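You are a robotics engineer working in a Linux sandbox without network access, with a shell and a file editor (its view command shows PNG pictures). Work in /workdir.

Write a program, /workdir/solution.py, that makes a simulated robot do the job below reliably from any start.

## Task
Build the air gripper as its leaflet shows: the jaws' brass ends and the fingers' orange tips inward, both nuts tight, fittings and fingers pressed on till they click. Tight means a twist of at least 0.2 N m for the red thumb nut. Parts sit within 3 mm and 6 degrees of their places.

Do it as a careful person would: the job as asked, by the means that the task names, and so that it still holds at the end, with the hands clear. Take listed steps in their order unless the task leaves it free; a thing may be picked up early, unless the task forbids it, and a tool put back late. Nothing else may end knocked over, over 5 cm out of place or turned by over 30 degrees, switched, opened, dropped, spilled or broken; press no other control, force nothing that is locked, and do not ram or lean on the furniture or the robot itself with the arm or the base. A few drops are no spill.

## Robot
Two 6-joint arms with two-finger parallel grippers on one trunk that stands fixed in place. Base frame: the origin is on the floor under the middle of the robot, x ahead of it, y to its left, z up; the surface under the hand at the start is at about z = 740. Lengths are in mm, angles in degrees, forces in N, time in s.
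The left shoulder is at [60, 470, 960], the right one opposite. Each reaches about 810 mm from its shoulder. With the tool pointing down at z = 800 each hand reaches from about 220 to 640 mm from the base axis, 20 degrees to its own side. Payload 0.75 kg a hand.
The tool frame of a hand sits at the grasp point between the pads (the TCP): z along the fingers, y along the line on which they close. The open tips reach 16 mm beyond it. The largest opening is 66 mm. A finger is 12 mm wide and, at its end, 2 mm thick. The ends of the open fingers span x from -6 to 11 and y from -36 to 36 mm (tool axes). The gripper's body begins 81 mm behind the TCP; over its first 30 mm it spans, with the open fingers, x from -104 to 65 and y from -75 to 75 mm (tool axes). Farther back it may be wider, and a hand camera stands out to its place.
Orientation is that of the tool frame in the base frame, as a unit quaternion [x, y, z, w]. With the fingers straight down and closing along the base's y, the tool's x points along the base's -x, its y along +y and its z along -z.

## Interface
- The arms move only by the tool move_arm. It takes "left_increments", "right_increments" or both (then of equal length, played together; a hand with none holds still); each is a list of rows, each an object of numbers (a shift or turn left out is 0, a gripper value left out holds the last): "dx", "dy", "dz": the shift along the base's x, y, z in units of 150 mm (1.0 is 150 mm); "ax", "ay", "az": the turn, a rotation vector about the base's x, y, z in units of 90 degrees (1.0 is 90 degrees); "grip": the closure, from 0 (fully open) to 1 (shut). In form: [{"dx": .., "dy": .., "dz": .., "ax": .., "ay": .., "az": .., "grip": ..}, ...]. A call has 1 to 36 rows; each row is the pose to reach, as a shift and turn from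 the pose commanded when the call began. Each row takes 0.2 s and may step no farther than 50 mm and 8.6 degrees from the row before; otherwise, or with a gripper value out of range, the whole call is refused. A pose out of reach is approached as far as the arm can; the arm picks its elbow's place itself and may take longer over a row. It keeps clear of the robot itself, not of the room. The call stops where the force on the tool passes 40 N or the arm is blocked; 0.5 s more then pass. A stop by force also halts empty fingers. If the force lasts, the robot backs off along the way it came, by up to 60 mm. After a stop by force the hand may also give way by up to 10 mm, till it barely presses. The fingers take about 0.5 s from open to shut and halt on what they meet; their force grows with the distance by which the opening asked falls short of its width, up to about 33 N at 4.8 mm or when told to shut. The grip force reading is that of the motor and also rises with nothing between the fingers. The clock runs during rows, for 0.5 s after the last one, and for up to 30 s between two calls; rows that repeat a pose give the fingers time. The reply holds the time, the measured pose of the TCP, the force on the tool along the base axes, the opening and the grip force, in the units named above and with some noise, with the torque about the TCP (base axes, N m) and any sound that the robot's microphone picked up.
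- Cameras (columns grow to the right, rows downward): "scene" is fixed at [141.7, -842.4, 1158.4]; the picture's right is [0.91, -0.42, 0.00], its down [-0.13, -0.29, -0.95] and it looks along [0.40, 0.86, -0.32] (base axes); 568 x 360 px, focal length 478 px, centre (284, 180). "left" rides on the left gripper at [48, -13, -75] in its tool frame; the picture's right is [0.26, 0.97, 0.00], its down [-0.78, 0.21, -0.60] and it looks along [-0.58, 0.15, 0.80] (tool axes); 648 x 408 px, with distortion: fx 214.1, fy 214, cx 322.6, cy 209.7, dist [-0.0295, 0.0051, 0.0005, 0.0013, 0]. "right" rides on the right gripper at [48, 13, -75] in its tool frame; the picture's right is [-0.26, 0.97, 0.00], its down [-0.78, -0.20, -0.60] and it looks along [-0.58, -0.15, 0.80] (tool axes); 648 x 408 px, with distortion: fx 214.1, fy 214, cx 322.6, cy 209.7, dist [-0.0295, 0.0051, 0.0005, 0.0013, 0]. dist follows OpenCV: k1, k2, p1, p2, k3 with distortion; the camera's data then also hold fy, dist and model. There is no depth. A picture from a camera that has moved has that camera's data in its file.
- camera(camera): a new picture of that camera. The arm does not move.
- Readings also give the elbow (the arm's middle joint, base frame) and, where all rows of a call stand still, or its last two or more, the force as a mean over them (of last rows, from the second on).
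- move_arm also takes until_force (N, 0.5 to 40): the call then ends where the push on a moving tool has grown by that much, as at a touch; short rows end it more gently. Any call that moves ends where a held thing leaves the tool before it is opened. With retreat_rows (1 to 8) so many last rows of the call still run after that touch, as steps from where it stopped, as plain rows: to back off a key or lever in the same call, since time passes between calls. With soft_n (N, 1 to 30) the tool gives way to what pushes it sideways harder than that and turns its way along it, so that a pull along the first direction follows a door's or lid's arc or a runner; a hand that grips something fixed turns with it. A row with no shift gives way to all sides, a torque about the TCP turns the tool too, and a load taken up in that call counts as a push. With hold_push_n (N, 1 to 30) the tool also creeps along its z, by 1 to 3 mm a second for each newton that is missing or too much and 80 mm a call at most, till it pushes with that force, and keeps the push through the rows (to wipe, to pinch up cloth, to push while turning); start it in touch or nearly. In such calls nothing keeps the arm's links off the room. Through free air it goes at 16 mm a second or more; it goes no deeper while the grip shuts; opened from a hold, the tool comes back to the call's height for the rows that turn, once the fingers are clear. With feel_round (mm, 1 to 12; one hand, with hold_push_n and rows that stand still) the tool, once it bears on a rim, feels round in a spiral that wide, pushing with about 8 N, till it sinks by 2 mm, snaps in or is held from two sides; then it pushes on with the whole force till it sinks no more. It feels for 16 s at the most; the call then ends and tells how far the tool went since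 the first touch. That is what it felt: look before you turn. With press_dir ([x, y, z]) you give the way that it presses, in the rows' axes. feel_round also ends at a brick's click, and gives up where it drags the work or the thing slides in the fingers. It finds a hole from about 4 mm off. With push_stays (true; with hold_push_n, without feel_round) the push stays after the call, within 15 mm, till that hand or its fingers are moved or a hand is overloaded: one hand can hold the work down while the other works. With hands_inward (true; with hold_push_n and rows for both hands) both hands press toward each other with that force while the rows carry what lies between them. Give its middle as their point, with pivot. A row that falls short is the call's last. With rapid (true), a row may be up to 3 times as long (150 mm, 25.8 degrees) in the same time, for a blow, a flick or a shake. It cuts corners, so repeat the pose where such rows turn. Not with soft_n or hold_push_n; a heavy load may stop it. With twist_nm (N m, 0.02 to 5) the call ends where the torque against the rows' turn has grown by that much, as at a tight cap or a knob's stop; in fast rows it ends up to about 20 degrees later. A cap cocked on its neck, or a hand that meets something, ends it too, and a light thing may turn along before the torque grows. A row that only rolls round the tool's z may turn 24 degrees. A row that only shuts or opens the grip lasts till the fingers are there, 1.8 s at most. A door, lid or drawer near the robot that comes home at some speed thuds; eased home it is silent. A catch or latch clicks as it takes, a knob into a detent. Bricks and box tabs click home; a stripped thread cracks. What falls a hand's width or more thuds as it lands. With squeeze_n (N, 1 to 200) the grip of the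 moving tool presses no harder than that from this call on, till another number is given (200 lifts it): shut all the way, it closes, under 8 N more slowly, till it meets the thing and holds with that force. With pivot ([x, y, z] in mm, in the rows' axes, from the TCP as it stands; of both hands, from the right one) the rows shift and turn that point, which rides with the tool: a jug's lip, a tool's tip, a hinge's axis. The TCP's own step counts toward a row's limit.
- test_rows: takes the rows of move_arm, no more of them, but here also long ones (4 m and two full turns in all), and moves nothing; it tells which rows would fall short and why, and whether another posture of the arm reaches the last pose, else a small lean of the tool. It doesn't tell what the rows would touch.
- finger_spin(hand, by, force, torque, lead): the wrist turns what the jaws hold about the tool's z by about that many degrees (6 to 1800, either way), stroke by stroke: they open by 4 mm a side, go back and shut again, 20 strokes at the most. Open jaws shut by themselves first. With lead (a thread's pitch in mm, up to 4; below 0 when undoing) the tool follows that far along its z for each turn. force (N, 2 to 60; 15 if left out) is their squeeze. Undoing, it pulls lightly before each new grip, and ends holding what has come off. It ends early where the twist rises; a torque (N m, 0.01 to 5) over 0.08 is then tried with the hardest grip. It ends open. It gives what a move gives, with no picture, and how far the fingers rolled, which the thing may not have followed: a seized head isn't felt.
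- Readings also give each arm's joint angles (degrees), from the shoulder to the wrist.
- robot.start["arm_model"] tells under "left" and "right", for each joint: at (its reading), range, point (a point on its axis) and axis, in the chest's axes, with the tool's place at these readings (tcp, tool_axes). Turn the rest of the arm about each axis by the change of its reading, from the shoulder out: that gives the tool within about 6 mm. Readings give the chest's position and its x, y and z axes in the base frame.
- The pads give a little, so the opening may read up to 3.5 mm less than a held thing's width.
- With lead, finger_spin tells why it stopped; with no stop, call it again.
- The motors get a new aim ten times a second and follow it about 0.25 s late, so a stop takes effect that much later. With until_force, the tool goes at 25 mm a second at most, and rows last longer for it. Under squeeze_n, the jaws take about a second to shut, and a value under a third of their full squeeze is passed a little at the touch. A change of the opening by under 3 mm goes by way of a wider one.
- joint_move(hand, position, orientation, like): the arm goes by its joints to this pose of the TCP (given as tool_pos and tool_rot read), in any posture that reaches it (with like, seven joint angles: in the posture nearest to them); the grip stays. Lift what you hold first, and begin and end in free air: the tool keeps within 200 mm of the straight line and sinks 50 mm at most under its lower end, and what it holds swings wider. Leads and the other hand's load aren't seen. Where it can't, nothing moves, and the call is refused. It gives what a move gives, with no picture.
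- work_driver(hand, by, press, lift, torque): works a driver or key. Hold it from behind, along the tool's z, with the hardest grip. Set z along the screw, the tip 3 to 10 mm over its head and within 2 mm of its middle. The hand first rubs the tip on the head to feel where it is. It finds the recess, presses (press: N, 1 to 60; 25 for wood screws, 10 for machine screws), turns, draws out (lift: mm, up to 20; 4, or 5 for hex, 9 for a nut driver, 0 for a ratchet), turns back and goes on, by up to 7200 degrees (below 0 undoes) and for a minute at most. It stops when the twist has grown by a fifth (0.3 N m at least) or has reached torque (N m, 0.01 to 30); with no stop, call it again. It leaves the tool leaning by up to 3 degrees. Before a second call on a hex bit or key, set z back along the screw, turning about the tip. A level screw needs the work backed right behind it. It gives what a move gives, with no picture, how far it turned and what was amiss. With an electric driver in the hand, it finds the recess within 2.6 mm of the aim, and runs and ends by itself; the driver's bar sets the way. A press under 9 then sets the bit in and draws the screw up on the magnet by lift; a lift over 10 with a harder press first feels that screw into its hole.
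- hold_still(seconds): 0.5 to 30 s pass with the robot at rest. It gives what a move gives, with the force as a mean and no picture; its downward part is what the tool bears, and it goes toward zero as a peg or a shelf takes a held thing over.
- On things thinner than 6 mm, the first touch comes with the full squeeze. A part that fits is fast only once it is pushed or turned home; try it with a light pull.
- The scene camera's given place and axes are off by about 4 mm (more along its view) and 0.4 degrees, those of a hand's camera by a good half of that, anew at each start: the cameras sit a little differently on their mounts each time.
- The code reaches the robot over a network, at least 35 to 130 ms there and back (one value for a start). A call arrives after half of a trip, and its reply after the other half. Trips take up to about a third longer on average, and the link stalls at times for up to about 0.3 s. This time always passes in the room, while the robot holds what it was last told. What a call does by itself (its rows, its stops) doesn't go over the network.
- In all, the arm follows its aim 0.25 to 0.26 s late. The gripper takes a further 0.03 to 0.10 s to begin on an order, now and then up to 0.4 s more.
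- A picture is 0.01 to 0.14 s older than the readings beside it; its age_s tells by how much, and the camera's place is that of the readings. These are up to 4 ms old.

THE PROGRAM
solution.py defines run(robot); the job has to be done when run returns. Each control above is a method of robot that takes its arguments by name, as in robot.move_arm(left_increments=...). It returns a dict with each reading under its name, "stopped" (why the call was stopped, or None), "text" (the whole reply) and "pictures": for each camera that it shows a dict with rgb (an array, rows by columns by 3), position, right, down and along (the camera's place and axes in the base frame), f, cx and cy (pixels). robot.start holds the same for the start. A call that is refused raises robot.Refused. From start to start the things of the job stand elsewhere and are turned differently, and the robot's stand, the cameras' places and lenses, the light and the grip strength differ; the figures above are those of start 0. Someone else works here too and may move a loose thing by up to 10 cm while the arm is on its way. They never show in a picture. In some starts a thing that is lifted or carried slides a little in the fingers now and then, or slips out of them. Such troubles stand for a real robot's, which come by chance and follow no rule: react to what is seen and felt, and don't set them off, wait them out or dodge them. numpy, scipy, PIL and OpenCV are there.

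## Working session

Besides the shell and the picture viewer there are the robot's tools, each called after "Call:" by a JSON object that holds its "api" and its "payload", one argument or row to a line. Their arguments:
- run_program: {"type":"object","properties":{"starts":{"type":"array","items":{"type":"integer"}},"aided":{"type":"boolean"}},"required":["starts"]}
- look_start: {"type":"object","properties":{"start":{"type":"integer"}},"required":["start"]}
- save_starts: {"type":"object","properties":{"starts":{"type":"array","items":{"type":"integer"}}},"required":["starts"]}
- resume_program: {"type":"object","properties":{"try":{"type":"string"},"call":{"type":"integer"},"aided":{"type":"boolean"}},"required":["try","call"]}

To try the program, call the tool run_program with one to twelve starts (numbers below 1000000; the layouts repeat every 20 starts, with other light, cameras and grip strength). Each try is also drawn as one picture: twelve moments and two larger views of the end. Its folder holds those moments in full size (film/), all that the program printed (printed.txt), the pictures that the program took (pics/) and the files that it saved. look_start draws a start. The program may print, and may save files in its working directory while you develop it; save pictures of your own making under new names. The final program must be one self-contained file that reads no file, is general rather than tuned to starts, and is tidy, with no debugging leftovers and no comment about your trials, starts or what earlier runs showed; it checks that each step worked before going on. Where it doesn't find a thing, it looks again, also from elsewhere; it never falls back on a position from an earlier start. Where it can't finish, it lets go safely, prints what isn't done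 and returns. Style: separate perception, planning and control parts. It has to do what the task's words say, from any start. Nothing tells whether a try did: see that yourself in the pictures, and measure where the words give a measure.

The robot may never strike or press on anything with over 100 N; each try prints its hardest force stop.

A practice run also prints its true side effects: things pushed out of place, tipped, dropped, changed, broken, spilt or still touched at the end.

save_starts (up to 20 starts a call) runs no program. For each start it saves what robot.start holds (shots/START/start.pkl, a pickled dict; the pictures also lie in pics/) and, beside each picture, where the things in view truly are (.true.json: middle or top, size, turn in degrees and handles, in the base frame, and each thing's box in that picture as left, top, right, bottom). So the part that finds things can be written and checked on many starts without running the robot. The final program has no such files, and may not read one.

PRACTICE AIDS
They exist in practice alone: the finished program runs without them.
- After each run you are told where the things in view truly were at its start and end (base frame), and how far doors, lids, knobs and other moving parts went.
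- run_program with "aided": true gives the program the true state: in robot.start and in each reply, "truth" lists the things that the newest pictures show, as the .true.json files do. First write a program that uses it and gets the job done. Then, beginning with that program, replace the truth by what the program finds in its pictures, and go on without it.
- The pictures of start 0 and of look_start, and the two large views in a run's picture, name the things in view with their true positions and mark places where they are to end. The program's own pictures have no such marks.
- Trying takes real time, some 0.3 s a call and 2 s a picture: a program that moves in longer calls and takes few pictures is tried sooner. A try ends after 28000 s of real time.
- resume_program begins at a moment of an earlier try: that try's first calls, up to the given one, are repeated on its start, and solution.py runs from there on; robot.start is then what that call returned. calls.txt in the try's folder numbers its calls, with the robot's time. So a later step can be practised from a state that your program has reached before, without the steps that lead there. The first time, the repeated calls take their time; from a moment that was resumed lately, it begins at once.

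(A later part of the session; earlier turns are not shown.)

```bash
cd /workdir; cat src/a_geometry.py src/b_shapes.py src/c_models.py
```

```text
"""Builds the air gripper of the leaflet with two arms, guided by the hand cameras.

The file has four parts: geometry, perception, planning and control.
Lengths are in mm, angles in degrees unless they are called radians, poses are 4 x 4 matrices.
"""
import functools
import itertools

import cv2
import numpy as np
from scipy import ndimage
from scipy.spatial import ConvexHull, cKDTree
from scipy.spatial.transform import Rotation

# ======================================================================================
# Geometry
# ======================================================================================

UP = np.array([0.0, 0.0, 1.0])
TABLE_Z = 740.0


def unit(v):
    v = np.asarray(v, float)
    return v / np.maximum(np.linalg.norm(v, axis=-1, keepdims=True), 1e-12)


def turn(vector):
    """Rotation matrix of a rotation vector in degrees."""
    return cv2.Rodrigues(np.radians(np.asarray(vector, float)))[0]


def turn_vector(matrix):
    return Rotation.from_matrix(matrix[:3, :3]).as_rotvec(degrees=True)


def pose(position=(0, 0, 0), rotation=None):
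    result = np.eye(4)
    result[:3, 3] = position
    if rotation is not None:
        result[:3, :3] = rotation
    return result


def upright(x, y, z, yaw=0.0):
    return pose((x, y, z), turn((0, 0, yaw)))


def inverse(frame):
    return pose(-frame[:3, :3].T @ frame[:3, 3], frame[:3, :3].T)


def apply(frame, points):
    return np.asarray(points, float) @ frame[:3, :3].T + frame[:3, 3]


def nudged(frame, step):
    """The pose shifted by step[:3] and turned about its own origin by step[3:], in outer axes."""
    return pose(frame[:3, 3] + step[:3], turn(step[3:]) @ frame[:3, :3])


def gap(goal, frame):
    """The step that nudges frame onto goal."""
    return np.r_[goal[:3, 3] - frame[:3, 3], turn_vector(goal[:3, :3] @ frame[:3, :3].T)]


def raised(frame, height):
    return pose(frame[:3, 3] + height * UP, frame[:3, :3])


def heading(vector):
    return float(np.degrees(np.arctan2(vector[1], vector[0])))


def yaw_of(frame):
    return heading(frame[:3, 0])


def tilt_of(frame):
    return float(np.degrees(np.arccos(np.clip(frame[2, 2], -1, 1))))


def wrap(angle, period=360.0):
    return (angle + period / 2) % period - period / 2


def cross_matrix(v):
    """Matrices that form the cross product with each of the vectors."""
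    x, y, z = np.moveaxis(np.asarray(v, float), -1, 0)
    o = np.zeros_like(x)
    return np.stack([np.stack(row, -1) for row in ((o, -z, y), (z, o, -x), (-y, x, o))], -2)


def carry_over(lever):
    """How a step about one origin shows as a step about another, at the lever from it."""
    matrix = np.eye(6)
    matrix[:3, 3:] = -np.radians(cross_matrix(lever))
    return matrix


def both_turned(rotation):
    return np.kron(np.eye(2), rotation)


def about(point, vector):
    """The motion that turns things about a point."""
    rotation = turn(vector)
    return pose(point - rotation @ point, rotation)


def angle_about(axis, start, end):
    return float(np.degrees(np.arctan2(np.cross(start, end) @ axis, start @ end - (start @ axis) * (end @ axis))))


class Linkage:
    """The six joints of an arm in its elbow-up posture, worked out from the pose of the tool."""

    def __init__(self, start, side):
        model = start["arm_model"][side]
        chest = pose(start["chest position"], np.transpose(start["chest axes"]))
        _, self.shoulder, _, elbow, _, wrist, _ = apply(chest, model["point"])
        self.upper_arm = np.linalg.norm(elbow - self.shoulder)
        self.forearm = np.linalg.norm(wrist - elbow)
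        self.hand = np.linalg.norm(apply(chest, model["tcp"]) - wrist)

    def wrist(self, tool):
        return tool[:3, 3] - self.hand * tool[:3, 2]

    def slack(self, tool):
        """How much farther the arm could stretch."""
        return self.upper_arm + self.forearm - np.linalg.norm(self.wrist(tool) - self.shoulder)

    def joints(self, tool):
        """A point on each joint's axis and the axes, from the shoulder out."""
        wrist = self.wrist(tool)
        line = unit(wrist - self.shoulder)
        span = self.upper_arm + self.forearm - max(self.slack(tool), 1.0)
        hinge = unit(np.cross(UP, line))
        along = (span ** 2 + self.upper_arm ** 2 - self.forearm ** 2) / (2 * span)
        elbow = self.shoulder + along * line + np.sqrt(max(self.upper_arm ** 2 - along ** 2, 0)) * np.cross(line, hinge)
        forearm = unit(wrist - elbow)
        points = np.array([self.shoulder, self.shoulder, elbow, wrist, wrist, wrist])
        return points, np.array([UP, hinge, hinge, forearm, unit(np.cross(forearm, tool[:3, 2])), tool[:3, 2]])

    def wrist_angles(self, tool):
        """Forearm roll, wrist pitch and wrist roll."""
        _, (_, _, hinge, forearm, pitch, roll) = self.joints(tool)
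        return angle_about(forearm, hinge, pitch), angle_about(pitch, forearm, roll), angle_about(roll, pitch, tool[:3, 1])

    def slopes(self, tool):
        """The tool's step for one degree of each joint, as columns."""
        points, axes = self.joints(tool)
        return np.c_[np.radians(np.cross(axes, tool[:3, 3] - points)), axes].T

    def bent(self, tool, angles):
        """The tool's pose after each joint has turned on by its angle."""
        for point, axis, angle in reversed(list(zip(*self.joints(tool), angles))):
            tool = about(point, axis * angle) @ tool
        return tool


# ======================================================================================
# Perception: shapes
# ======================================================================================

STUFFS = ("any", "mat", "grey", "black", "steel", "bright", "blue", "red", "orange", "gold", "dim")
EDGE_SPACING = 2.0


def rectangle(x0, x1, y0, y1):
    return np.array([(x0, y0), (x1, y0), (x1, y1), (x0, y1)], float)


def circle(radius, x=0.0, y=0.0, corners=24):
    angles = np.arange(corners) * 2 * np.pi / corners
    radius = radius * 2 / (1 + np.cos(np.pi / corners))
    return np.c_[x + radius * np.cos(angles), y + radius * np.sin(angles)]


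def at_height(outline, z):
    return np.c_[outline, np.full(len(outline), float(z))]


class Shape:
    """A rigid thing made of convex solids and flat markings, with sample points on its edges.

    An edge sample has two faces, each with a normal, a direction into the face and a stuff.
    """

    def __init__(self):
        self.solids = []
        self.rows = []
        self.table = None

    def add_edge(self, start, end, first, second, smooth=False):
        """first and second are (normal, a point inside the face, stuff)."""
        length = np.linalg.norm(end - start)
        count = max(1, int(round(length / EDGE_SPACING)))
        tangent = (end - start) / length
        faces = []
        for normal, inside, stuff in (first, second):
            inward = inside - start
            faces += [*normal, *unit(inward - (inward @ tangent) * tangent), STUFFS.index(stuff)]
        for k in range(count):
            point = start + (k + 0.5) / count * (end - start)
            self.rows.append([*point, *tangent, length / count, smooth, *faces])
        self.table = None

    def solid(self, lower, upper, side, top=None, edges=("upper", "side", "lower")):
        """The convex solid between two anticlockwise outlines in space."""
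        count = len(lower)
        caps = {"lower": (-UP, lower.mean(0), side), "upper": (UP, upper.mean(0), top or side)}
        walls = []
        for k in range(count):
            quad = np.array([lower[k], lower[(k + 1) % count], upper[(k + 1) % count], upper[k]])
            walls.append((unit(np.cross(quad[2] - quad[0], quad[3] - quad[1])), quad.mean(0), side))
        for k in range(count):
            for name, outline in (("lower", lower), ("upper", upper)):
                if name in edges:
                    self.add_edge(outline[k], outline[(k + 1) % count], caps[name], walls[k])
            if "side" in edges:
                self.add_edge(lower[k], upper[k], walls[k - 1], walls[k], smooth=count > 8)
        planes = np.array([[*normal, normal @ point] for normal, point, _ in [*walls, *caps.values()]])
        self.solids.append((planes, np.r_[lower, upper]))
        return self

    def prism(self, outline, z0, z1, side, top=None, **options):
        return self.solid(at_height(outline, z0), at_height(outline, z1), side, top, **options)

    def mark(self, outline, z, inside, outside):
        """The rim of a hole or a patch on a face that looks up."""
        points = at_height(outline, z)
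        middle = points.mean(0)
        for start, end in zip(points, np.roll(points, -1, 0)):
            self.add_edge(start, end, (UP, middle, inside), (UP, start + end - middle, outside))
        return self

    def include(self, other, place, edges=True):
        """Adds another shape at a pose; without edges it only hides what is behind it."""
        rotation = place[:3, :3]
        for planes, corners in other.solids:
            normals = planes[:, :3] @ rotation.T
            self.solids.append((np.c_[normals, planes[:, 3] + normals @ place[:3, 3]], apply(place, corners)))
        if edges:
            rows = np.array(other.rows)
            for first in (0, 3, 8, 11, 15, 18):
                rows[:, first:first + 3] = rows[:, first:first + 3] @ rotation.T
            rows[:, :3] += place[:3, 3]
            self.rows += rows.tolist()
            self.table = None
        return self

    def corners(self):
        return np.concatenate([corners for _, corners in self.solids])

    def hides(self, points, eye):
        """Which of the points lie behind a solid when seen from the eye."""
        rays = eye - points
        starts = points + 0.25 * unit(rays)
        hidden = np.zeros(len(points), bool)
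        for planes, _ in self.solids:
            outside = starts @ planes[:, :3].T - planes[:, 3] + 0.03
            slope = rays @ planes[:, :3].T
            with np.errstate(divide="ignore", invalid="ignore"):
                crossing = -outside / slope
            enter = np.where(slope < 0, crossing, 0).max(1).clip(0)
            leave = np.where(slope >= 0, crossing, 1).min(1)
            hidden |= enter < leave
        return hidden

    def facing(self, eye):
        """Edge samples that show from the eye: index, direction into the near face and the two stuffs.

        The second stuff is negative where it is the background, which should differ from the first.
        """
        if self.table is None:
            self.table = np.array(self.rows)
        table = self.table
        rays = unit(eye - table[:, :3])
        first, second = (rays * table[:, 8:11]).sum(1), (rays * table[:, 15:18]).sum(1)
        smooth = table[:, 7] > 0
        shown = np.where(smooth, first * second < 0, np.maximum(first, second) > 0.08)
        index = np.flatnonzero(shown)
        index = index[~self.hides(table[index, :3], eye)]
        swap = (second > first)[index]
        near = np.where(swap[:, None], table[index, 15:22], table[index, 8:15])
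        far = np.where(swap, table[index, 14], table[index, 21])
        outline = np.minimum(first, second)[index] < 0.08
        across = unit(np.cross(table[index, 3:6], rays[index]))
        sign = np.where(smooth[index], -(across * near[:, :3]).sum(1), (across * near[:, 3:6]).sum(1))
        stuff = near[:, 6].astype(int)
        return index, across * np.sign(sign)[:, None], stuff, np.where(outline, -stuff, far).astype(int)


# ======================================================================================
# Perception: the robot's fingers and the things of the job
# ======================================================================================

OPEN_WIDTH = 66.0
TIP_Z = 16.0
PAD_X = 2.7
FINGER_BLADE = np.array([(7.9, 0, 16), (-1.8, 0, 16), (7.9, 2, 16), (-1.8, 2, 16), (-20.6, 5.2, -35.8),
                         (-20.6, 25, -35.8), (19.4, 27, -40.8), (20.5, 5, -43.5), (-20, 6, -64)])
FINGER_KNUCKLE = np.array([(x, y, z) for x, z in ((20, -41), (26, -46), (28.5, -53), (29, -67), (-20, -64))
                           for y in (5, 29)])


def both_fingers(points, width):
    """Points of one finger, given from its pad outward, on both fingers in the tool's frame."""
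    return [(np.asarray(points, float) + (0, width / 2, 0)) * (1, side, 1) for side in (1, -1)]


def finger_outline(width):
    """The edges of the fingertips that stand out against the table."""
    shape = Shape()
    corners = [(7.2, 0, 16), (-1.8, 0, 16), (-20.6, 5.2, -35.8), (7.9, 2, 16), (19.4, 27, -40.8), (5, 6, -15)]
    for side, (front, back, heel, crest, knee, inside) in zip((1, -1), both_fingers(corners, width)):
        inward = np.array([0.0, -side, 0.0])
        for start, end, first, last, normal in ((front, back, 0.1, 0.9, inward), (back, heel, 0.04, 1.0, inward),
                                                (crest, knee, 0.03, 0.6, unit((1, 0, 0.2)))):
            shape.add_edge(start + first * (end - start), start + last * (end - start),
                           (normal, inside, "black"), (-normal, inside, "black"))
    return shape


def turned_piece(shape, radius, z0, z1, side, top=None, top_radius=None, at=(0, 0), **options):
    """Adds a round solid, conical if it has another radius at its top."""
    lower, upper = circle(radius, *at), circle(top_radius or radius, *at)
    return shape.solid(at_height(lower, z0), at_height(upper, z1), side, top, **options)


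# Places on the body. Its frame lies on the table under the bore, with y along the row of studs.
PORTS = [(-43.0, side * 25.0, 42.0) for side in (-1, 1)]
SENSOR_HOLES = [(0.0, side * 82.0, 46.0) for side in (-1, 1)]
STUD_Y, STUD_TOP = 54.0, 88.0
BLOCK_TOP = 58.0
GUIDE_HEIGHT, COVER_HEIGHT = 16.0, 5.0
BOARD_TOP, REST_TOP = 16.0, 12.0


def body_shape():
    shape = Shape().prism(rectangle(-59.7, 59.7, -84.7, 84.7), 0, 10, "steel", "bright", edges=("upper",))
    shape.prism(rectangle(-23.85, 23.85, -65.85, 65.85), 22, BLOCK_TOP, "black", "dim")
    shape.prism(rectangle(-55.7, -23.85, -43.85, 43.85), 22, 42, "black", "dim")
    shape.mark(circle(14.9), BLOCK_TOP, "bright", "dim")
    for side, port, hole in zip((-1, 1), PORTS, SENSOR_HOLES):
        shape.prism(rectangle(-10.85, 10.85, *sorted((side * 65.85, side * 91.8))), 22, 46, "black", "dim")
        for x, y, z in (port, hole):
            shape.mark(circle(5.85, x, y), z, "bright", "dim")
        stud = (0, side * STUD_Y)
        turned_piece(shape, 3.9, BLOCK_TOP, STUD_TOP - 2, "steel", at=stud, edges=("side",))
        turned_piece(shape, 3.9, STUD_TOP - 2, STUD_TOP, "steel", "bright", 3.0, at=stud, edges=("upper",))
    return shape


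def slotted_plate(height, slot, side, top, slot_inside):
    """The guide or the cover: the frame around the slot hides things, the slot doesn't."""
    shape = Shape().prism(rectangle(-23.9, 23.9, -65.9, 65.9), 0, height, side, top)
    shape.solids.clear()
    (x, y), far = slot, 65.9
    for bar in ((-23.9, -x, -far, far), (x, 23.9, -far, far), (-x, x, y, far), (-x, x, -far, -y)):
        shape.prism(rectangle(*bar), 0, height, side, edges=())
    shape.mark(rectangle(-x, x, -y, y), height, slot_inside, top)
    for end in (-1, 1):
        shape.mark(circle(4.8, 0, end * STUD_Y), height, "any", top)
    return shape


def board_shape():
    return Shape().prism(rectangle(-89.9, 89.9, -79.9, 79.9), 0, BOARD_TOP, "steel", "grey", edges=("upper",))


def leaflet_shape():
    """The lower part of the leaning card. Its frame lies under the front edge, with x toward its back."""
    lower, upper = rectangle(0, 3, -210, 210), rectangle(140, 143, -210, 210)
    shape = Shape().solid(at_height(lower, 0), at_height(upper, 200), "bright", edges=())
    left, right, rise = np.array([0, 210.0, 0]), np.array([0, -210.0, 0]), np.array([70.0, 0, 100])
    face = (unit((-1, 0, 0.7)), rise, "bright")
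    shape.add_edge(left, right, face, (UP, -rise * (1, 0, 0), "mat"))
    for corner in (left, right):
        shape.add_edge(corner, corner + rise, face, (-face[0], rise, "bright"))
    return shape


def jaw_shape():
    """Its frame lies under the post, with y toward the brass end."""
    shape = Shape().prism(rectangle(-7.95, 7.95, -10, 10), 0, 10.9, "steel", "bright")
    shape.prism(rectangle(-7.9, 7.9, 10, 16), 0, 10.9, "gold")
    return shape.prism(rectangle(-5.85, 5.85, -5.85, 5.85), 10.9, 30.8, "steel", "bright", edges=("side", "upper"))


def finger_shape():
    """Its frame lies under the socket, with y toward the orange tip."""
    shape = Shape().prism(rectangle(-9.15, 9.15, -9.25, 9.25), 0, 51.7, "black")
    shape.prism(rectangle(-9.2, 9.2, 9.25, 15.5), 36.3, 51.8, "orange", edges=())
    outline = rectangle(-9.2, 9.2, 9.25, 20.5)
    tip = Shape().prism(outline, 36.3, 51.8, "orange")
    tip.rows = [row for row in tip.rows if row[1] < 20.4 or abs(row[0]) > 5]
    return shape.include(tip, np.eye(4))


def nut_shape():
    shape = turned_piece(Shape(), 7.1, 0, 16.5, "red")
    return turned_piece(shape, 12.6, 16.5, 26.8, "red").mark(circle(4.3), 26.8, "any", "red")


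def piston_shape():
    shape = turned_piece(Shape(), 12.9, 0, 2.5, "steel", edges=())
    turned_piece(shape, 13.0, 2.5, 6.5, "black", edges=("side", "lower"))
    turned_piece(shape, 12.8, 6.5, 9.0, "bright")
    turned_piece(shape, 5.9, 9.0, 29.5, "gold", edges=("side", "lower"))
    return turned_piece(shape, 5.9, 29.5, 35, "gold", top_radius=3.3, edges=("side", "upper"))


def sensor_shape():
    shape = turned_piece(Shape(), 4.45, 0, 24.5, "steel", edges=("side", "lower"))
    return turned_piece(shape, 6.45, 24.5, 43.7, "gold")


def fitting_shape():
    shape = turned_piece(Shape(), 4.45, 0, 11, "steel", edges=("side", "lower"))
    turned_piece(shape, 7.0, 11, 28.8, "steel", edges=("side",))
    return turned_piece(shape, 6.95, 28.8, 31.9, "blue").mark(circle(2.9), 31.9, "any", "blue")


class Kind:
    """A sort of thing.

    keys are patches by which it is noticed: stuff, place on the thing and size. turns are the turns
    about its own z that leave it as it was; a round thing has all of them.
    """

    def __init__(self, name, shape, keys, turns=(0,), fixed=False, level=0.0):
        self.name, self.shape, self.keys, self.fixed, self.level = name, shape, keys, fixed, level
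        self.round = turns is None
        self.turns = tuple(range(-180, 180, 15)) if self.round else turns
        self.corners = shape.corners()
        low, high = self.corners.min(0), self.corners.max(0)
        self.middle, self.radius, self.height = (low + high) / 2, np.linalg.norm(high - low) / 2, high[2]


KINDS = {kind.name: kind for kind in (
    Kind("body", body_shape(), [("black", (0, 0, BLOCK_TOP), (48, 132))], fixed=True),
    Kind("board", board_shape(), [("grey", (0, 0, BOARD_TOP), (180, 160))]),
    Kind("leaflet", leaflet_shape(), []),
    Kind("guide", slotted_plate(GUIDE_HEIGHT, (8.66, 34.6), "steel", "grey", "steel"),
         [("grey", (0, 0, GUIDE_HEIGHT), (48, 132))], turns=(0, 180)),
    Kind("cover", slotted_plate(COVER_HEIGHT, (7.7, 32.1), "blue", "blue", "any"),
         [("blue", (0, 0, COVER_HEIGHT), (48, 132))], turns=(0, 180), level=REST_TOP),
    Kind("finger", finger_shape(), [("orange", (0, 15, 46), (14, 14))]),
    Kind("nut", nut_shape(), [("red", (0, 0, 22), (24, 24))], turns=None),
    Kind("sensor", sensor_shape(), [("gold", (0, 0, 36), (14, 14))], turns=None),
    Kind("fitting", fitting_shape(), [("blue", (0, 0, 31), (12, 12))], turns=None),
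    Kind("piston", piston_shape(), [("gold", (0, 0, 24), (14, 14))], turns=None),
    Kind("jaw", jaw_shape(), [("gold", (0, 13, 7), (10, 10)), ("grey", (0, 0, 28), (12, 12))]),
)}
PAIRS = ("fitting", "sensor", "jaw", "nut", "finger")
NESTS = {"fitting": [(-60, 0, 5), (0, 0, 5)], "nut": [(-60, -55, 16), (0, -55, 16)],
         "sensor": [(-60, 55, 4), (0, 55, 4)], "piston": [(60, 0, 16)]}
```

```bash
cd /workdir; cat src/d_vision.py src/e_filter.py
```

```text
# ======================================================================================
# Perception: pictures and fitting
# ======================================================================================

MAT_COLOUR = np.array([100.0, 130.0, 105.0])


def soft(value, threshold, width):
    """A soft step from 0 to 1 where the value passes the threshold."""
    return np.clip(0.5 + (value - threshold) / (2 * width), 0, 1)


def sample(image, pixels, interpolation=cv2.INTER_LINEAR):
    flat = np.ascontiguousarray(pixels, np.float32).reshape(-1, pixels.shape[-2], 2)
    values = cv2.remap(image, flat, None, interpolation, borderMode=cv2.BORDER_REPLICATE)
    return values.reshape(pixels.shape[:-1] + image.shape[2:])


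def told_pose(shot):
    return pose(shot["position"], Rotation.from_matrix(np.c_[shot["right"], shot["down"], shot["along"]]).as_matrix())


class Picture:
    """A picture with its lens, its colours balanced on the green mat and sorted into stuffs."""

    def __init__(self, shot):
        self.focal = np.array([shot["f"], shot.get("fy", shot["f"])], float)
        self.centre = np.array([shot["cx"], shot["cy"]], float) - 0.5
        self.distortion = np.array(shot.get("dist", np.zeros(5)), float)
        self.rgb = self.balanced(np.asarray(shot["rgb"], np.float32))
        self.size = np.array(self.rgb.shape[1::-1])
        self.free = np.ones(self.rgb.shape[:2], np.uint8)
        self.stuffs = self.sorted_colours()
        self.slopes = {}

    @staticmethod
    def balanced(rgb):
        logs = np.log(cv2.blur(rgb, (5, 5))[::3, ::3].reshape(-1, 3) + 4)
        colour = np.c_[logs[:, 0] - logs[:, 1], logs[:, 2] - logs[:, 1]]
        green = (colour.sum(1) < -0.24) & (np.abs(colour[:, 0] - colour[:, 1]) < 0.55) & (logs[:, 1] > 3.9)
        if green.sum() < 100:
            return rgb
        green &= np.abs(colour - np.median(colour[green], 0)).max(1) < 0.1
        return rgb * (MAT_COLOUR / (np.exp(np.median(logs[green], 0)) - 4)).astype(np.float32)

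    def sorted_colours(self):
        logs = np.log(cv2.GaussianBlur(self.rgb, (0, 0), 0.6) + 6)
        redness, warmth = logs[..., 0] - logs[..., 1], logs[..., 0] - logs[..., 2]
        light = logs.mean(2) - np.log(MAT_COLOUR + 6).mean()
        plain = soft(-np.abs(warmth), -0.5, 0.15) * soft(-redness, -0.35, 0.1)
        maps = {
            "any": np.ones_like(light),
            "mat": plain * soft(-redness, 0.13, 0.05),
            "grey": plain * soft(redness, -0.13, 0.05) * soft(light, -0.75, 0.2),
            "black": plain * soft(-light, 0.3, 0.2) * np.maximum(soft(redness, -0.17, 0.05), soft(-light, 0.9, 0.2)),
            "steel": plain,
            "bright": plain * soft(redness, -0.15, 0.06) * soft(light, -0.45, 0.25),
            "blue": soft(-warmth, 0.5, 0.15),
            "red": soft(redness, 0.6, 0.15) * soft(redness - 0.62 * warmth, 0.0, 0.1),
            "orange": soft(warmth, 0.8, 0.2) * soft(redness - 0.22 * warmth, 0, 0.08) * soft(0.6 * warmth - redness, 0, 0.1),
            "gold": soft(warmth, 0.55, 0.2) * soft(0.29 * warmth - redness, 0, 0.08),
            "dim": soft(-light, 0.1, 0.4),
        }
        return np.stack([maps[name] for name in STUFFS]).astype(np.float32)

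    def stuff(self, name):
        return self.stuffs[STUFFS.index(name)] * self.free

    def project(self, points):
        """Pixels of points in the camera's frame."""
        flat = points[..., :2] / np.maximum(points[..., 2:], 1.0)
        k1, k2, p1, p2, _ = self.distortion
        x, y = flat[..., 0], flat[..., 1]
        r2 = np.minimum(x * x + y * y, 5.0)
        grow = 1 + k1 * r2 + k2 * r2 * r2
        bent = np.stack([x * grow + 2 * p1 * x * y + p2 * (r2 + 2 * x * x),
                         y * grow + p1 * (r2 + 2 * y * y) + 2 * p2 * x * y], -1)
        return bent * self.focal + self.centre

    def pixel_slopes(self, points):
        """How the pixels move with the points, (n, 2, 3)."""
        base = self.project(points)
        return np.stack([(self.project(points + 0.01 * axis) - base) / 0.01 for axis in np.eye(3)], -1)

    def rays(self, pixels):
        lens = np.array([[self.focal[0], 0, self.centre[0]], [0, self.focal[1], self.centre[1]], [0, 0, 1]])
        flat = cv2.undistortPoints(np.asarray(pixels, float).reshape(-1, 1, 2), lens, self.distortion)[:, 0]
        return np.c_[flat, np.ones(len(flat))]

    def on_level(self, camera, pixels, z):
        """Where the rays of the pixels meet the level z."""
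        rays = self.rays(pixels) @ camera[:3, :3].T
        return camera[:3, 3] + rays * ((z - camera[2, 3]) / np.minimum(rays[:, 2], -1e-3))[:, None]

    def cover(self, hulls, margin):
        """Marks the convex hulls of point sets in the camera's frame as not to be looked at."""
        for points in hulls:
            hull = cv2.convexHull(np.round(self.project(points)).astype(np.int32))
            cv2.fillConvexPoly(self.free, hull, 0)
            cv2.polylines(self.free, [hull], True, 0, 2 * margin)

    def is_free(self, pixels):
        inside = ((pixels > 3) & (pixels < self.size - 4)).all(-1)
        spots = np.clip(np.round(pixels).astype(int), 0, self.size - 1)
        return inside & (self.free[spots[..., 1], spots[..., 0]] > 0)

    def likeness(self, stuffs, pixels):
        """How well the pixels (m, n, 2) look like the n stuffs; a negative stuff means any other."""
        spots = np.clip(np.round(pixels).astype(int), 0, self.size - 1)
        value = self.stuffs[np.abs(stuffs), spots[..., 1], spots[..., 0]]
        telling = ~np.isin(-stuffs, (STUFFS.index("steel"), STUFFS.index("dim")))
        return np.where(stuffs >= 0, 0.1 + 0.9 * value, 1 - 0.7 * value * telling)

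    def sides_agree(self, edges, pixels, offsets):
        inner, outer = (np.max([self.likeness(stuffs, pixels + sign * offset * edges.normal) for offset in offsets], 0)
                        for sign, stuffs in ((-1, edges.inner), (1, edges.outer)))
        return inner * outer

    def edge_strength(self, edges, pixels, blur):
        """Coarse evidence, from 0 to 1, for the edges at the pixels (m, n, 2)."""
        if blur not in self.slopes:
            smooth = cv2.GaussianBlur(self.rgb, (0, 0), blur)
            scale = blur / (smooth.mean(2, keepdims=True) + 30)
            dy, dx = (np.gradient(smooth, axis=axis) * scale for axis in (0, 1))
            self.slopes[blur] = np.dstack([(dx * dx).sum(2), 2 * (dx * dy).sum(2), (dy * dy).sum(2)])
        nx, ny = edges.normal[..., 0], edges.normal[..., 1]
        slope = np.sqrt((sample(self.slopes[blur], pixels) * np.stack([nx * nx, nx * ny, ny * ny], -1)).sum(-1).clip(0))
        return slope / (slope + 0.12) * self.sides_agree(edges, pixels, [1.8 + 0.45 * blur])

    def edge_peaks(self, edges, reach):
        """Offsets along each edge's normal, within reach, at which there is an edge, and their scores."""
        steps = np.arange(-reach - 1.5, reach + 1.51, 0.5)
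        lines = edges.pixel + steps[:, None, None] * edges.normal
        along = edges.normal[:, ::-1] * (1, -1)
        profile = sum(sample(self.rgb, lines + shift * along, cv2.INTER_CUBIC) for shift in (-0.8, 0, 0.8)) / 3
        slope = np.linalg.norm(ndimage.gaussian_filter1d(profile, 1.1, axis=0, order=1), axis=-1) * 2
        before, here, after = slope[1:-3], slope[2:-2], slope[3:-1]
        peak = (here > before) & (here >= after)
        offsets = steps[2:-2, None] + np.where(peak, 0.25 * (before - after) / np.minimum(before + after - 2 * here, -1e-6), 0)
        contrast = here / (profile[2:-2].mean(-1) + 30)
        scores = contrast ** 2 / (contrast ** 2 + 0.07 ** 2) * (0.6 + 0.4 * contrast / (contrast + 0.3))
        return offsets, scores * peak * self.sides_agree(edges, lines[2:-2], (1.6, 2.8)) * self.is_free(lines[2:-2])


class Edges:
    """The edge samples of a shape that a picture should show, for a pose of the shape in the camera's frame."""

    def __init__(self, picture, shape, seen_at, screens=(), most=700):
        eye = inverse(seen_at)[:3, 3]
        index, inward, inner, outer = shape.facing(eye)
        table = shape.table[index]
        points = apply(seen_at, table[:, :3])
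        keep = picture.is_free(picture.project(points)) & (points[:, 2] > 20)
        for other, other_at in screens:
            back = inverse(other_at)
            keep[keep] = ~other.hides(apply(back, points[keep]), back[:3, 3])
        self.share = keep.sum() / max(len(keep), 1)
        keep = np.flatnonzero(keep)
        stride = len(keep) // most + 1
        keep = keep[::stride]
        self.local, self.inner, self.outer = table[keep, :3], inner[keep], outer[keep]
        points = points[keep]
        slopes = picture.pixel_slopes(points) @ seen_at[:3, :3]
        along = np.einsum("nij,nj->ni", slopes, table[keep, 3:6])
        normal = unit(along[:, ::-1] * (1, -1))
        into = (np.einsum("nij,nj->ni", slopes, inward[keep]) * normal).sum(1)
        self.normal = normal * np.where(into > 0, -1, 1)[:, None]
        self.pixel = picture.project(points)
        self.weight = np.minimum(np.linalg.norm(along, axis=1) * table[keep, 6] * stride / 3, 1)
        crease = (self.outer >= 0) & ((table[keep, 8:11] * table[keep, 15:18]).sum(1) < 0.9)
        self.weight *= np.where(crease, 0.5, 1.0)

    def __len__(self):
        return len(self.local)

    def motion(self, picture, seen_at):
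        """How far each edge lies from its first place, along its normal, and how that grows with a step."""
        points = apply(seen_at, self.local)
        slope = np.einsum("ni,nij->nj", self.normal, picture.pixel_slopes(points))
        lever = np.radians(np.cross(points - seen_at[:3, 3], slope))
        return ((picture.project(points) - self.pixel) * self.normal).sum(1), np.c_[slope, lever]


def search(picture, shape, seen_at, covariance, screens=(), most=2000):
    """The score and the pose, among those that the covariance allows, at which the edges are best met."""
    edges = Edges(picture, shape, seen_at, screens, most=220)
    if len(edges) < 6:
        return 0.0, seen_at
    root = np.linalg.cholesky(covariance + 1e-6 * np.eye(6))
    motion = edges.motion(picture, seen_at)[1] @ root
    values, vectors = np.linalg.eigh(motion.T @ motion / len(edges))
    pixels_per_sigma = np.sqrt(2 * values.clip(1e-9))
    apart = 1.5
    while np.prod(2 * (2.6 * pixels_per_sigma // apart) + 1) > most:
        apart *= 1.15
    counts = 2.6 * pixels_per_sigma // apart
    grid = np.array(list(itertools.product(*(np.arange(-n, n + 1) for n in counts)))) * apart / pixels_per_sigma
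    grid = grid[(grid ** 2).sum(1) < 10]
    directions = root @ vectors
    steps = grid @ directions.T
    rotations = Rotation.from_rotvec(steps[:, 3:], degrees=True).as_matrix() @ seen_at[:3, :3]
    pixels = picture.project(edges.local @ rotations.transpose(0, 2, 1) + (seen_at[:3, 3] + steps[:, :3])[:, None])
    blur = 1.1 * 1.5 ** round(np.log(apart / 1.5) / np.log(1.5))
    strength = np.where(picture.is_free(pixels), picture.edge_strength(edges, pixels, blur), 0.12)
    scores = strength @ edges.weight / (edges.weight.sum() + 2) * (1 - 0.012 * (grid ** 2).sum(1))
    best = nudged(seen_at, steps[scores.argmax()])
    if apart < 2:
        return scores.max(), best
    narrow = directions * np.minimum(0.45 * apart / pixels_per_sigma, 1)
    return search(picture, shape, best, narrow @ narrow.T, screens, most)


class Match:
    """A shape's pose in the camera's frame, refined from a start on the picture's edges under a prior.

    support is the share of the expected edges that were found, share is how much of the shape is in view.
    """

    def __init__(self, picture, shape, prior, covariance, start, screens=(), reaches=(3, 2, 1.5), noise=0.8):
        self.pose, self.support, self.expected, self.share = start, 0.0, 0.0, 0.0
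        stiffness = np.linalg.inv(covariance + 1e-6 * np.eye(6))
        for reach in reaches:
            edges = Edges(picture, shape, self.pose, screens)
            if len(edges) < 6:
                self.support = 0.0
                return
            offsets, scores = picture.edge_peaks(edges, reach)
            for width in (0.7 * reach, 0.5 * reach, 0.4 * reach):
                moved, rows = edges.motion(picture, self.pose)
                merits = scores * np.exp(-0.5 * ((offsets - moved) / width) ** 2)
                chosen = merits.argmax(0), np.arange(len(edges))
                weight = merits[chosen] * edges.weight
                self.information = (rows.T * weight) @ rows / noise ** 2
                pull = rows.T @ (weight * (offsets[chosen] - moved)) / noise ** 2
                step = np.linalg.solve(self.information + stiffness, pull + stiffness @ gap(prior, self.pose))
                self.pose = nudged(self.pose, step)
            self.pull = pull - self.information @ step
            self.expected, self.share = edges.weight.sum(), edges.share
            self.support = weight.sum() / (self.expected + 1)
        self.covariance = np.linalg.inv(self.information + stiffness)
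        self.floor = self.model_error(picture, apply(self.pose, edges.local), weight + 1e-6)

    def model_error(self, picture, points, weight):
        """The covariance of what blur and the shape's own errors add, however many edges are seen."""
        middle = weight @ points / weight.sum()
        radius = np.sqrt(weight @ ((points - middle) ** 2).sum(1) / weight.sum()) + 1
        distance = np.linalg.norm(middle)
        error = 0.1 + 0.15 * distance / picture.focal[0]
        floor = np.zeros((6, 6))
        floor[:3, :3] = error ** 2 * (np.eye(3) + np.outer(middle, middle) / radius ** 2)
        floor[3:, 3:] = (0.3 + np.degrees(1.5 * error / radius)) ** 2 * np.eye(3)
        carry = carry_over(self.pose[:3, 3] - middle)
        return carry @ floor @ carry.T


# ======================================================================================
# Perception: one Kalman filter for the errors of the arms and the poses of the things
# ======================================================================================

STATE_SIZE = 150


class Linked:
    """A pose that depends on the filter's state, with the slope of its step against that state."""

    def __init__(self, frame, slope=None):
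        self.pose = frame
        self.slope = np.zeros((6, STATE_SIZE)) if slope is None else slope

    def __matmul__(self, other):
        frame = self.pose @ other.pose
        carried = carry_over(frame[:3, 3] - self.pose[:3, 3]) @ self.slope
        return Linked(frame, carried + both_turned(self.pose[:3, :3]) @ other.slope)

    def seen_from(self, viewer):
        carried = carry_over(self.pose[:3, 3] - viewer.pose[:3, 3]) @ viewer.slope
        return Linked(inverse(viewer.pose) @ self.pose, both_turned(viewer.pose[:3, :3].T) @ (self.slope - carried))


def spread_matrix(sigmas, rotation=np.eye(3)):
    """The covariance of a step whose parts have these sigmas along the axes of the rotation."""
    root = both_turned(rotation) * np.asarray(sigmas, float)
    return root @ root.T


class Unknown:
    """A piece of the filter's state: a pose or a row of numbers."""

    def __init__(self, value, span):
        self.value, self.span = value, span

    def shift(self, step):
        self.value = nudged(self.value, step) if self.value.ndim == 2 else self.value + step

    def linked(self):
        return Linked(self.value, np.eye(STATE_SIZE)[self.span])


class Filter:
    def __init__(self):
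        self.covariance = np.zeros((STATE_SIZE, STATE_SIZE))
        self.unknowns = []

    def add(self, value, sigmas):
        first = self.unknowns[-1].span.stop if self.unknowns else 0
        self.unknowns.append(Unknown(value, slice(first, first + len(sigmas))))
        self.loosen(self.unknowns[-1], np.diag(np.square(sigmas)))
        return self.unknowns[-1]

    def loosen(self, unknown, covariance):
        self.covariance[unknown.span, unknown.span] += covariance

    def assign(self, unknown, linked, covariance):
        """Makes a pose of the state equal to a linked pose, give or take the covariance."""
        unknown.value = linked.pose
        rows = linked.slope @ self.covariance
        own = rows @ linked.slope.T
        self.covariance[unknown.span] = rows
        self.covariance[:, unknown.span] = rows.T
        self.covariance[unknown.span, unknown.span] = own + covariance

    def fade(self, unknown, kept, sigmas):
        """Keeps a share of some numbers and lets the rest of them be new."""
        unknown.value = kept * unknown.value
        self.covariance[unknown.span] *= kept
        self.covariance[:, unknown.span] *= kept
        self.loosen(unknown, (1 - kept ** 2) * np.diag(np.square(sigmas)))

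    def spread(self, linked):
        return linked.slope @ self.covariance @ linked.slope.T

    def update(self, linked, information, pull, floor):
        """Takes in a measurement of the linked pose's step, given in information form plus a noise floor."""
        shared = self.covariance @ linked.slope.T
        gain = shared @ np.linalg.inv(np.eye(6) + information @ (linked.slope @ shared + floor))
        change = gain @ pull
        self.covariance -= gain @ information @ shared.T
        self.covariance = (self.covariance + self.covariance.T) / 2
        for unknown in self.unknowns:
            unknown.shift(change[unknown.span])


class Hand:
    """Where a hand and its camera truly are for a pose that the motors read."""

    DRIFT = (0.7, 0.7, 0.7, 0.25, 0.25, 0.25)

    def __init__(self, start, side, estimator):
        self.side, self.filter = side, estimator
        self.linkage = Linkage(start, side)
        self.read = read_pose(start, side)
        self.width = start[f"{side}_grip_width"]
        self.told_mount = inverse(self.read) @ told_pose(start["pictures"][side])
        self.mount = estimator.add(self.told_mount, (2.5, 2.5, 3.0, 0.25, 0.25, 0.25))
        self.joints = estimator.add(np.zeros(6), (1.0, 1.0, 1.5, 2.0, 2.5, 2.5))
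        self.base = estimator.add(np.zeros(3), (2.0, 2.0, 3.0))
        self.drift = estimator.add(np.zeros(6), self.DRIFT)
        self.calibrations = 0

    def move_to(self, read):
        """The error that the joints' offsets don't explain changes with the way travelled."""
        step = gap(read, self.read)
        way = np.linalg.norm(step[:3]) / 300 + np.linalg.norm(step[3:]) / 70
        self.filter.fade(self.drift, np.exp(-way), self.DRIFT)
        self.read = read

    def true_for(self, read):
        return nudged(self.linkage.bent(read, self.joints.value), self.drift.value + np.r_[self.base.value, 0, 0, 0])

    def read_for(self, true):
        read = true
        for _ in range(4):
            read = nudged(read, gap(true, self.true_for(read)))
        return read

    def tool(self):
        linked = Linked(self.true_for(self.read))
        linked.slope[:, self.joints.span] = self.linkage.slopes(self.read)
        linked.slope[:3, self.base.span] = np.eye(3)
        linked.slope[:, self.drift.span] = np.eye(6)
        return linked

    def camera(self):
        return self.tool() @ self.mount.linked()


def read_pose(reply, side):
    return pose(reply[f"{side}_tool_pos"], Rotation.from_quat(reply[f"{side}_tool_rot"]).as_matrix())
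```

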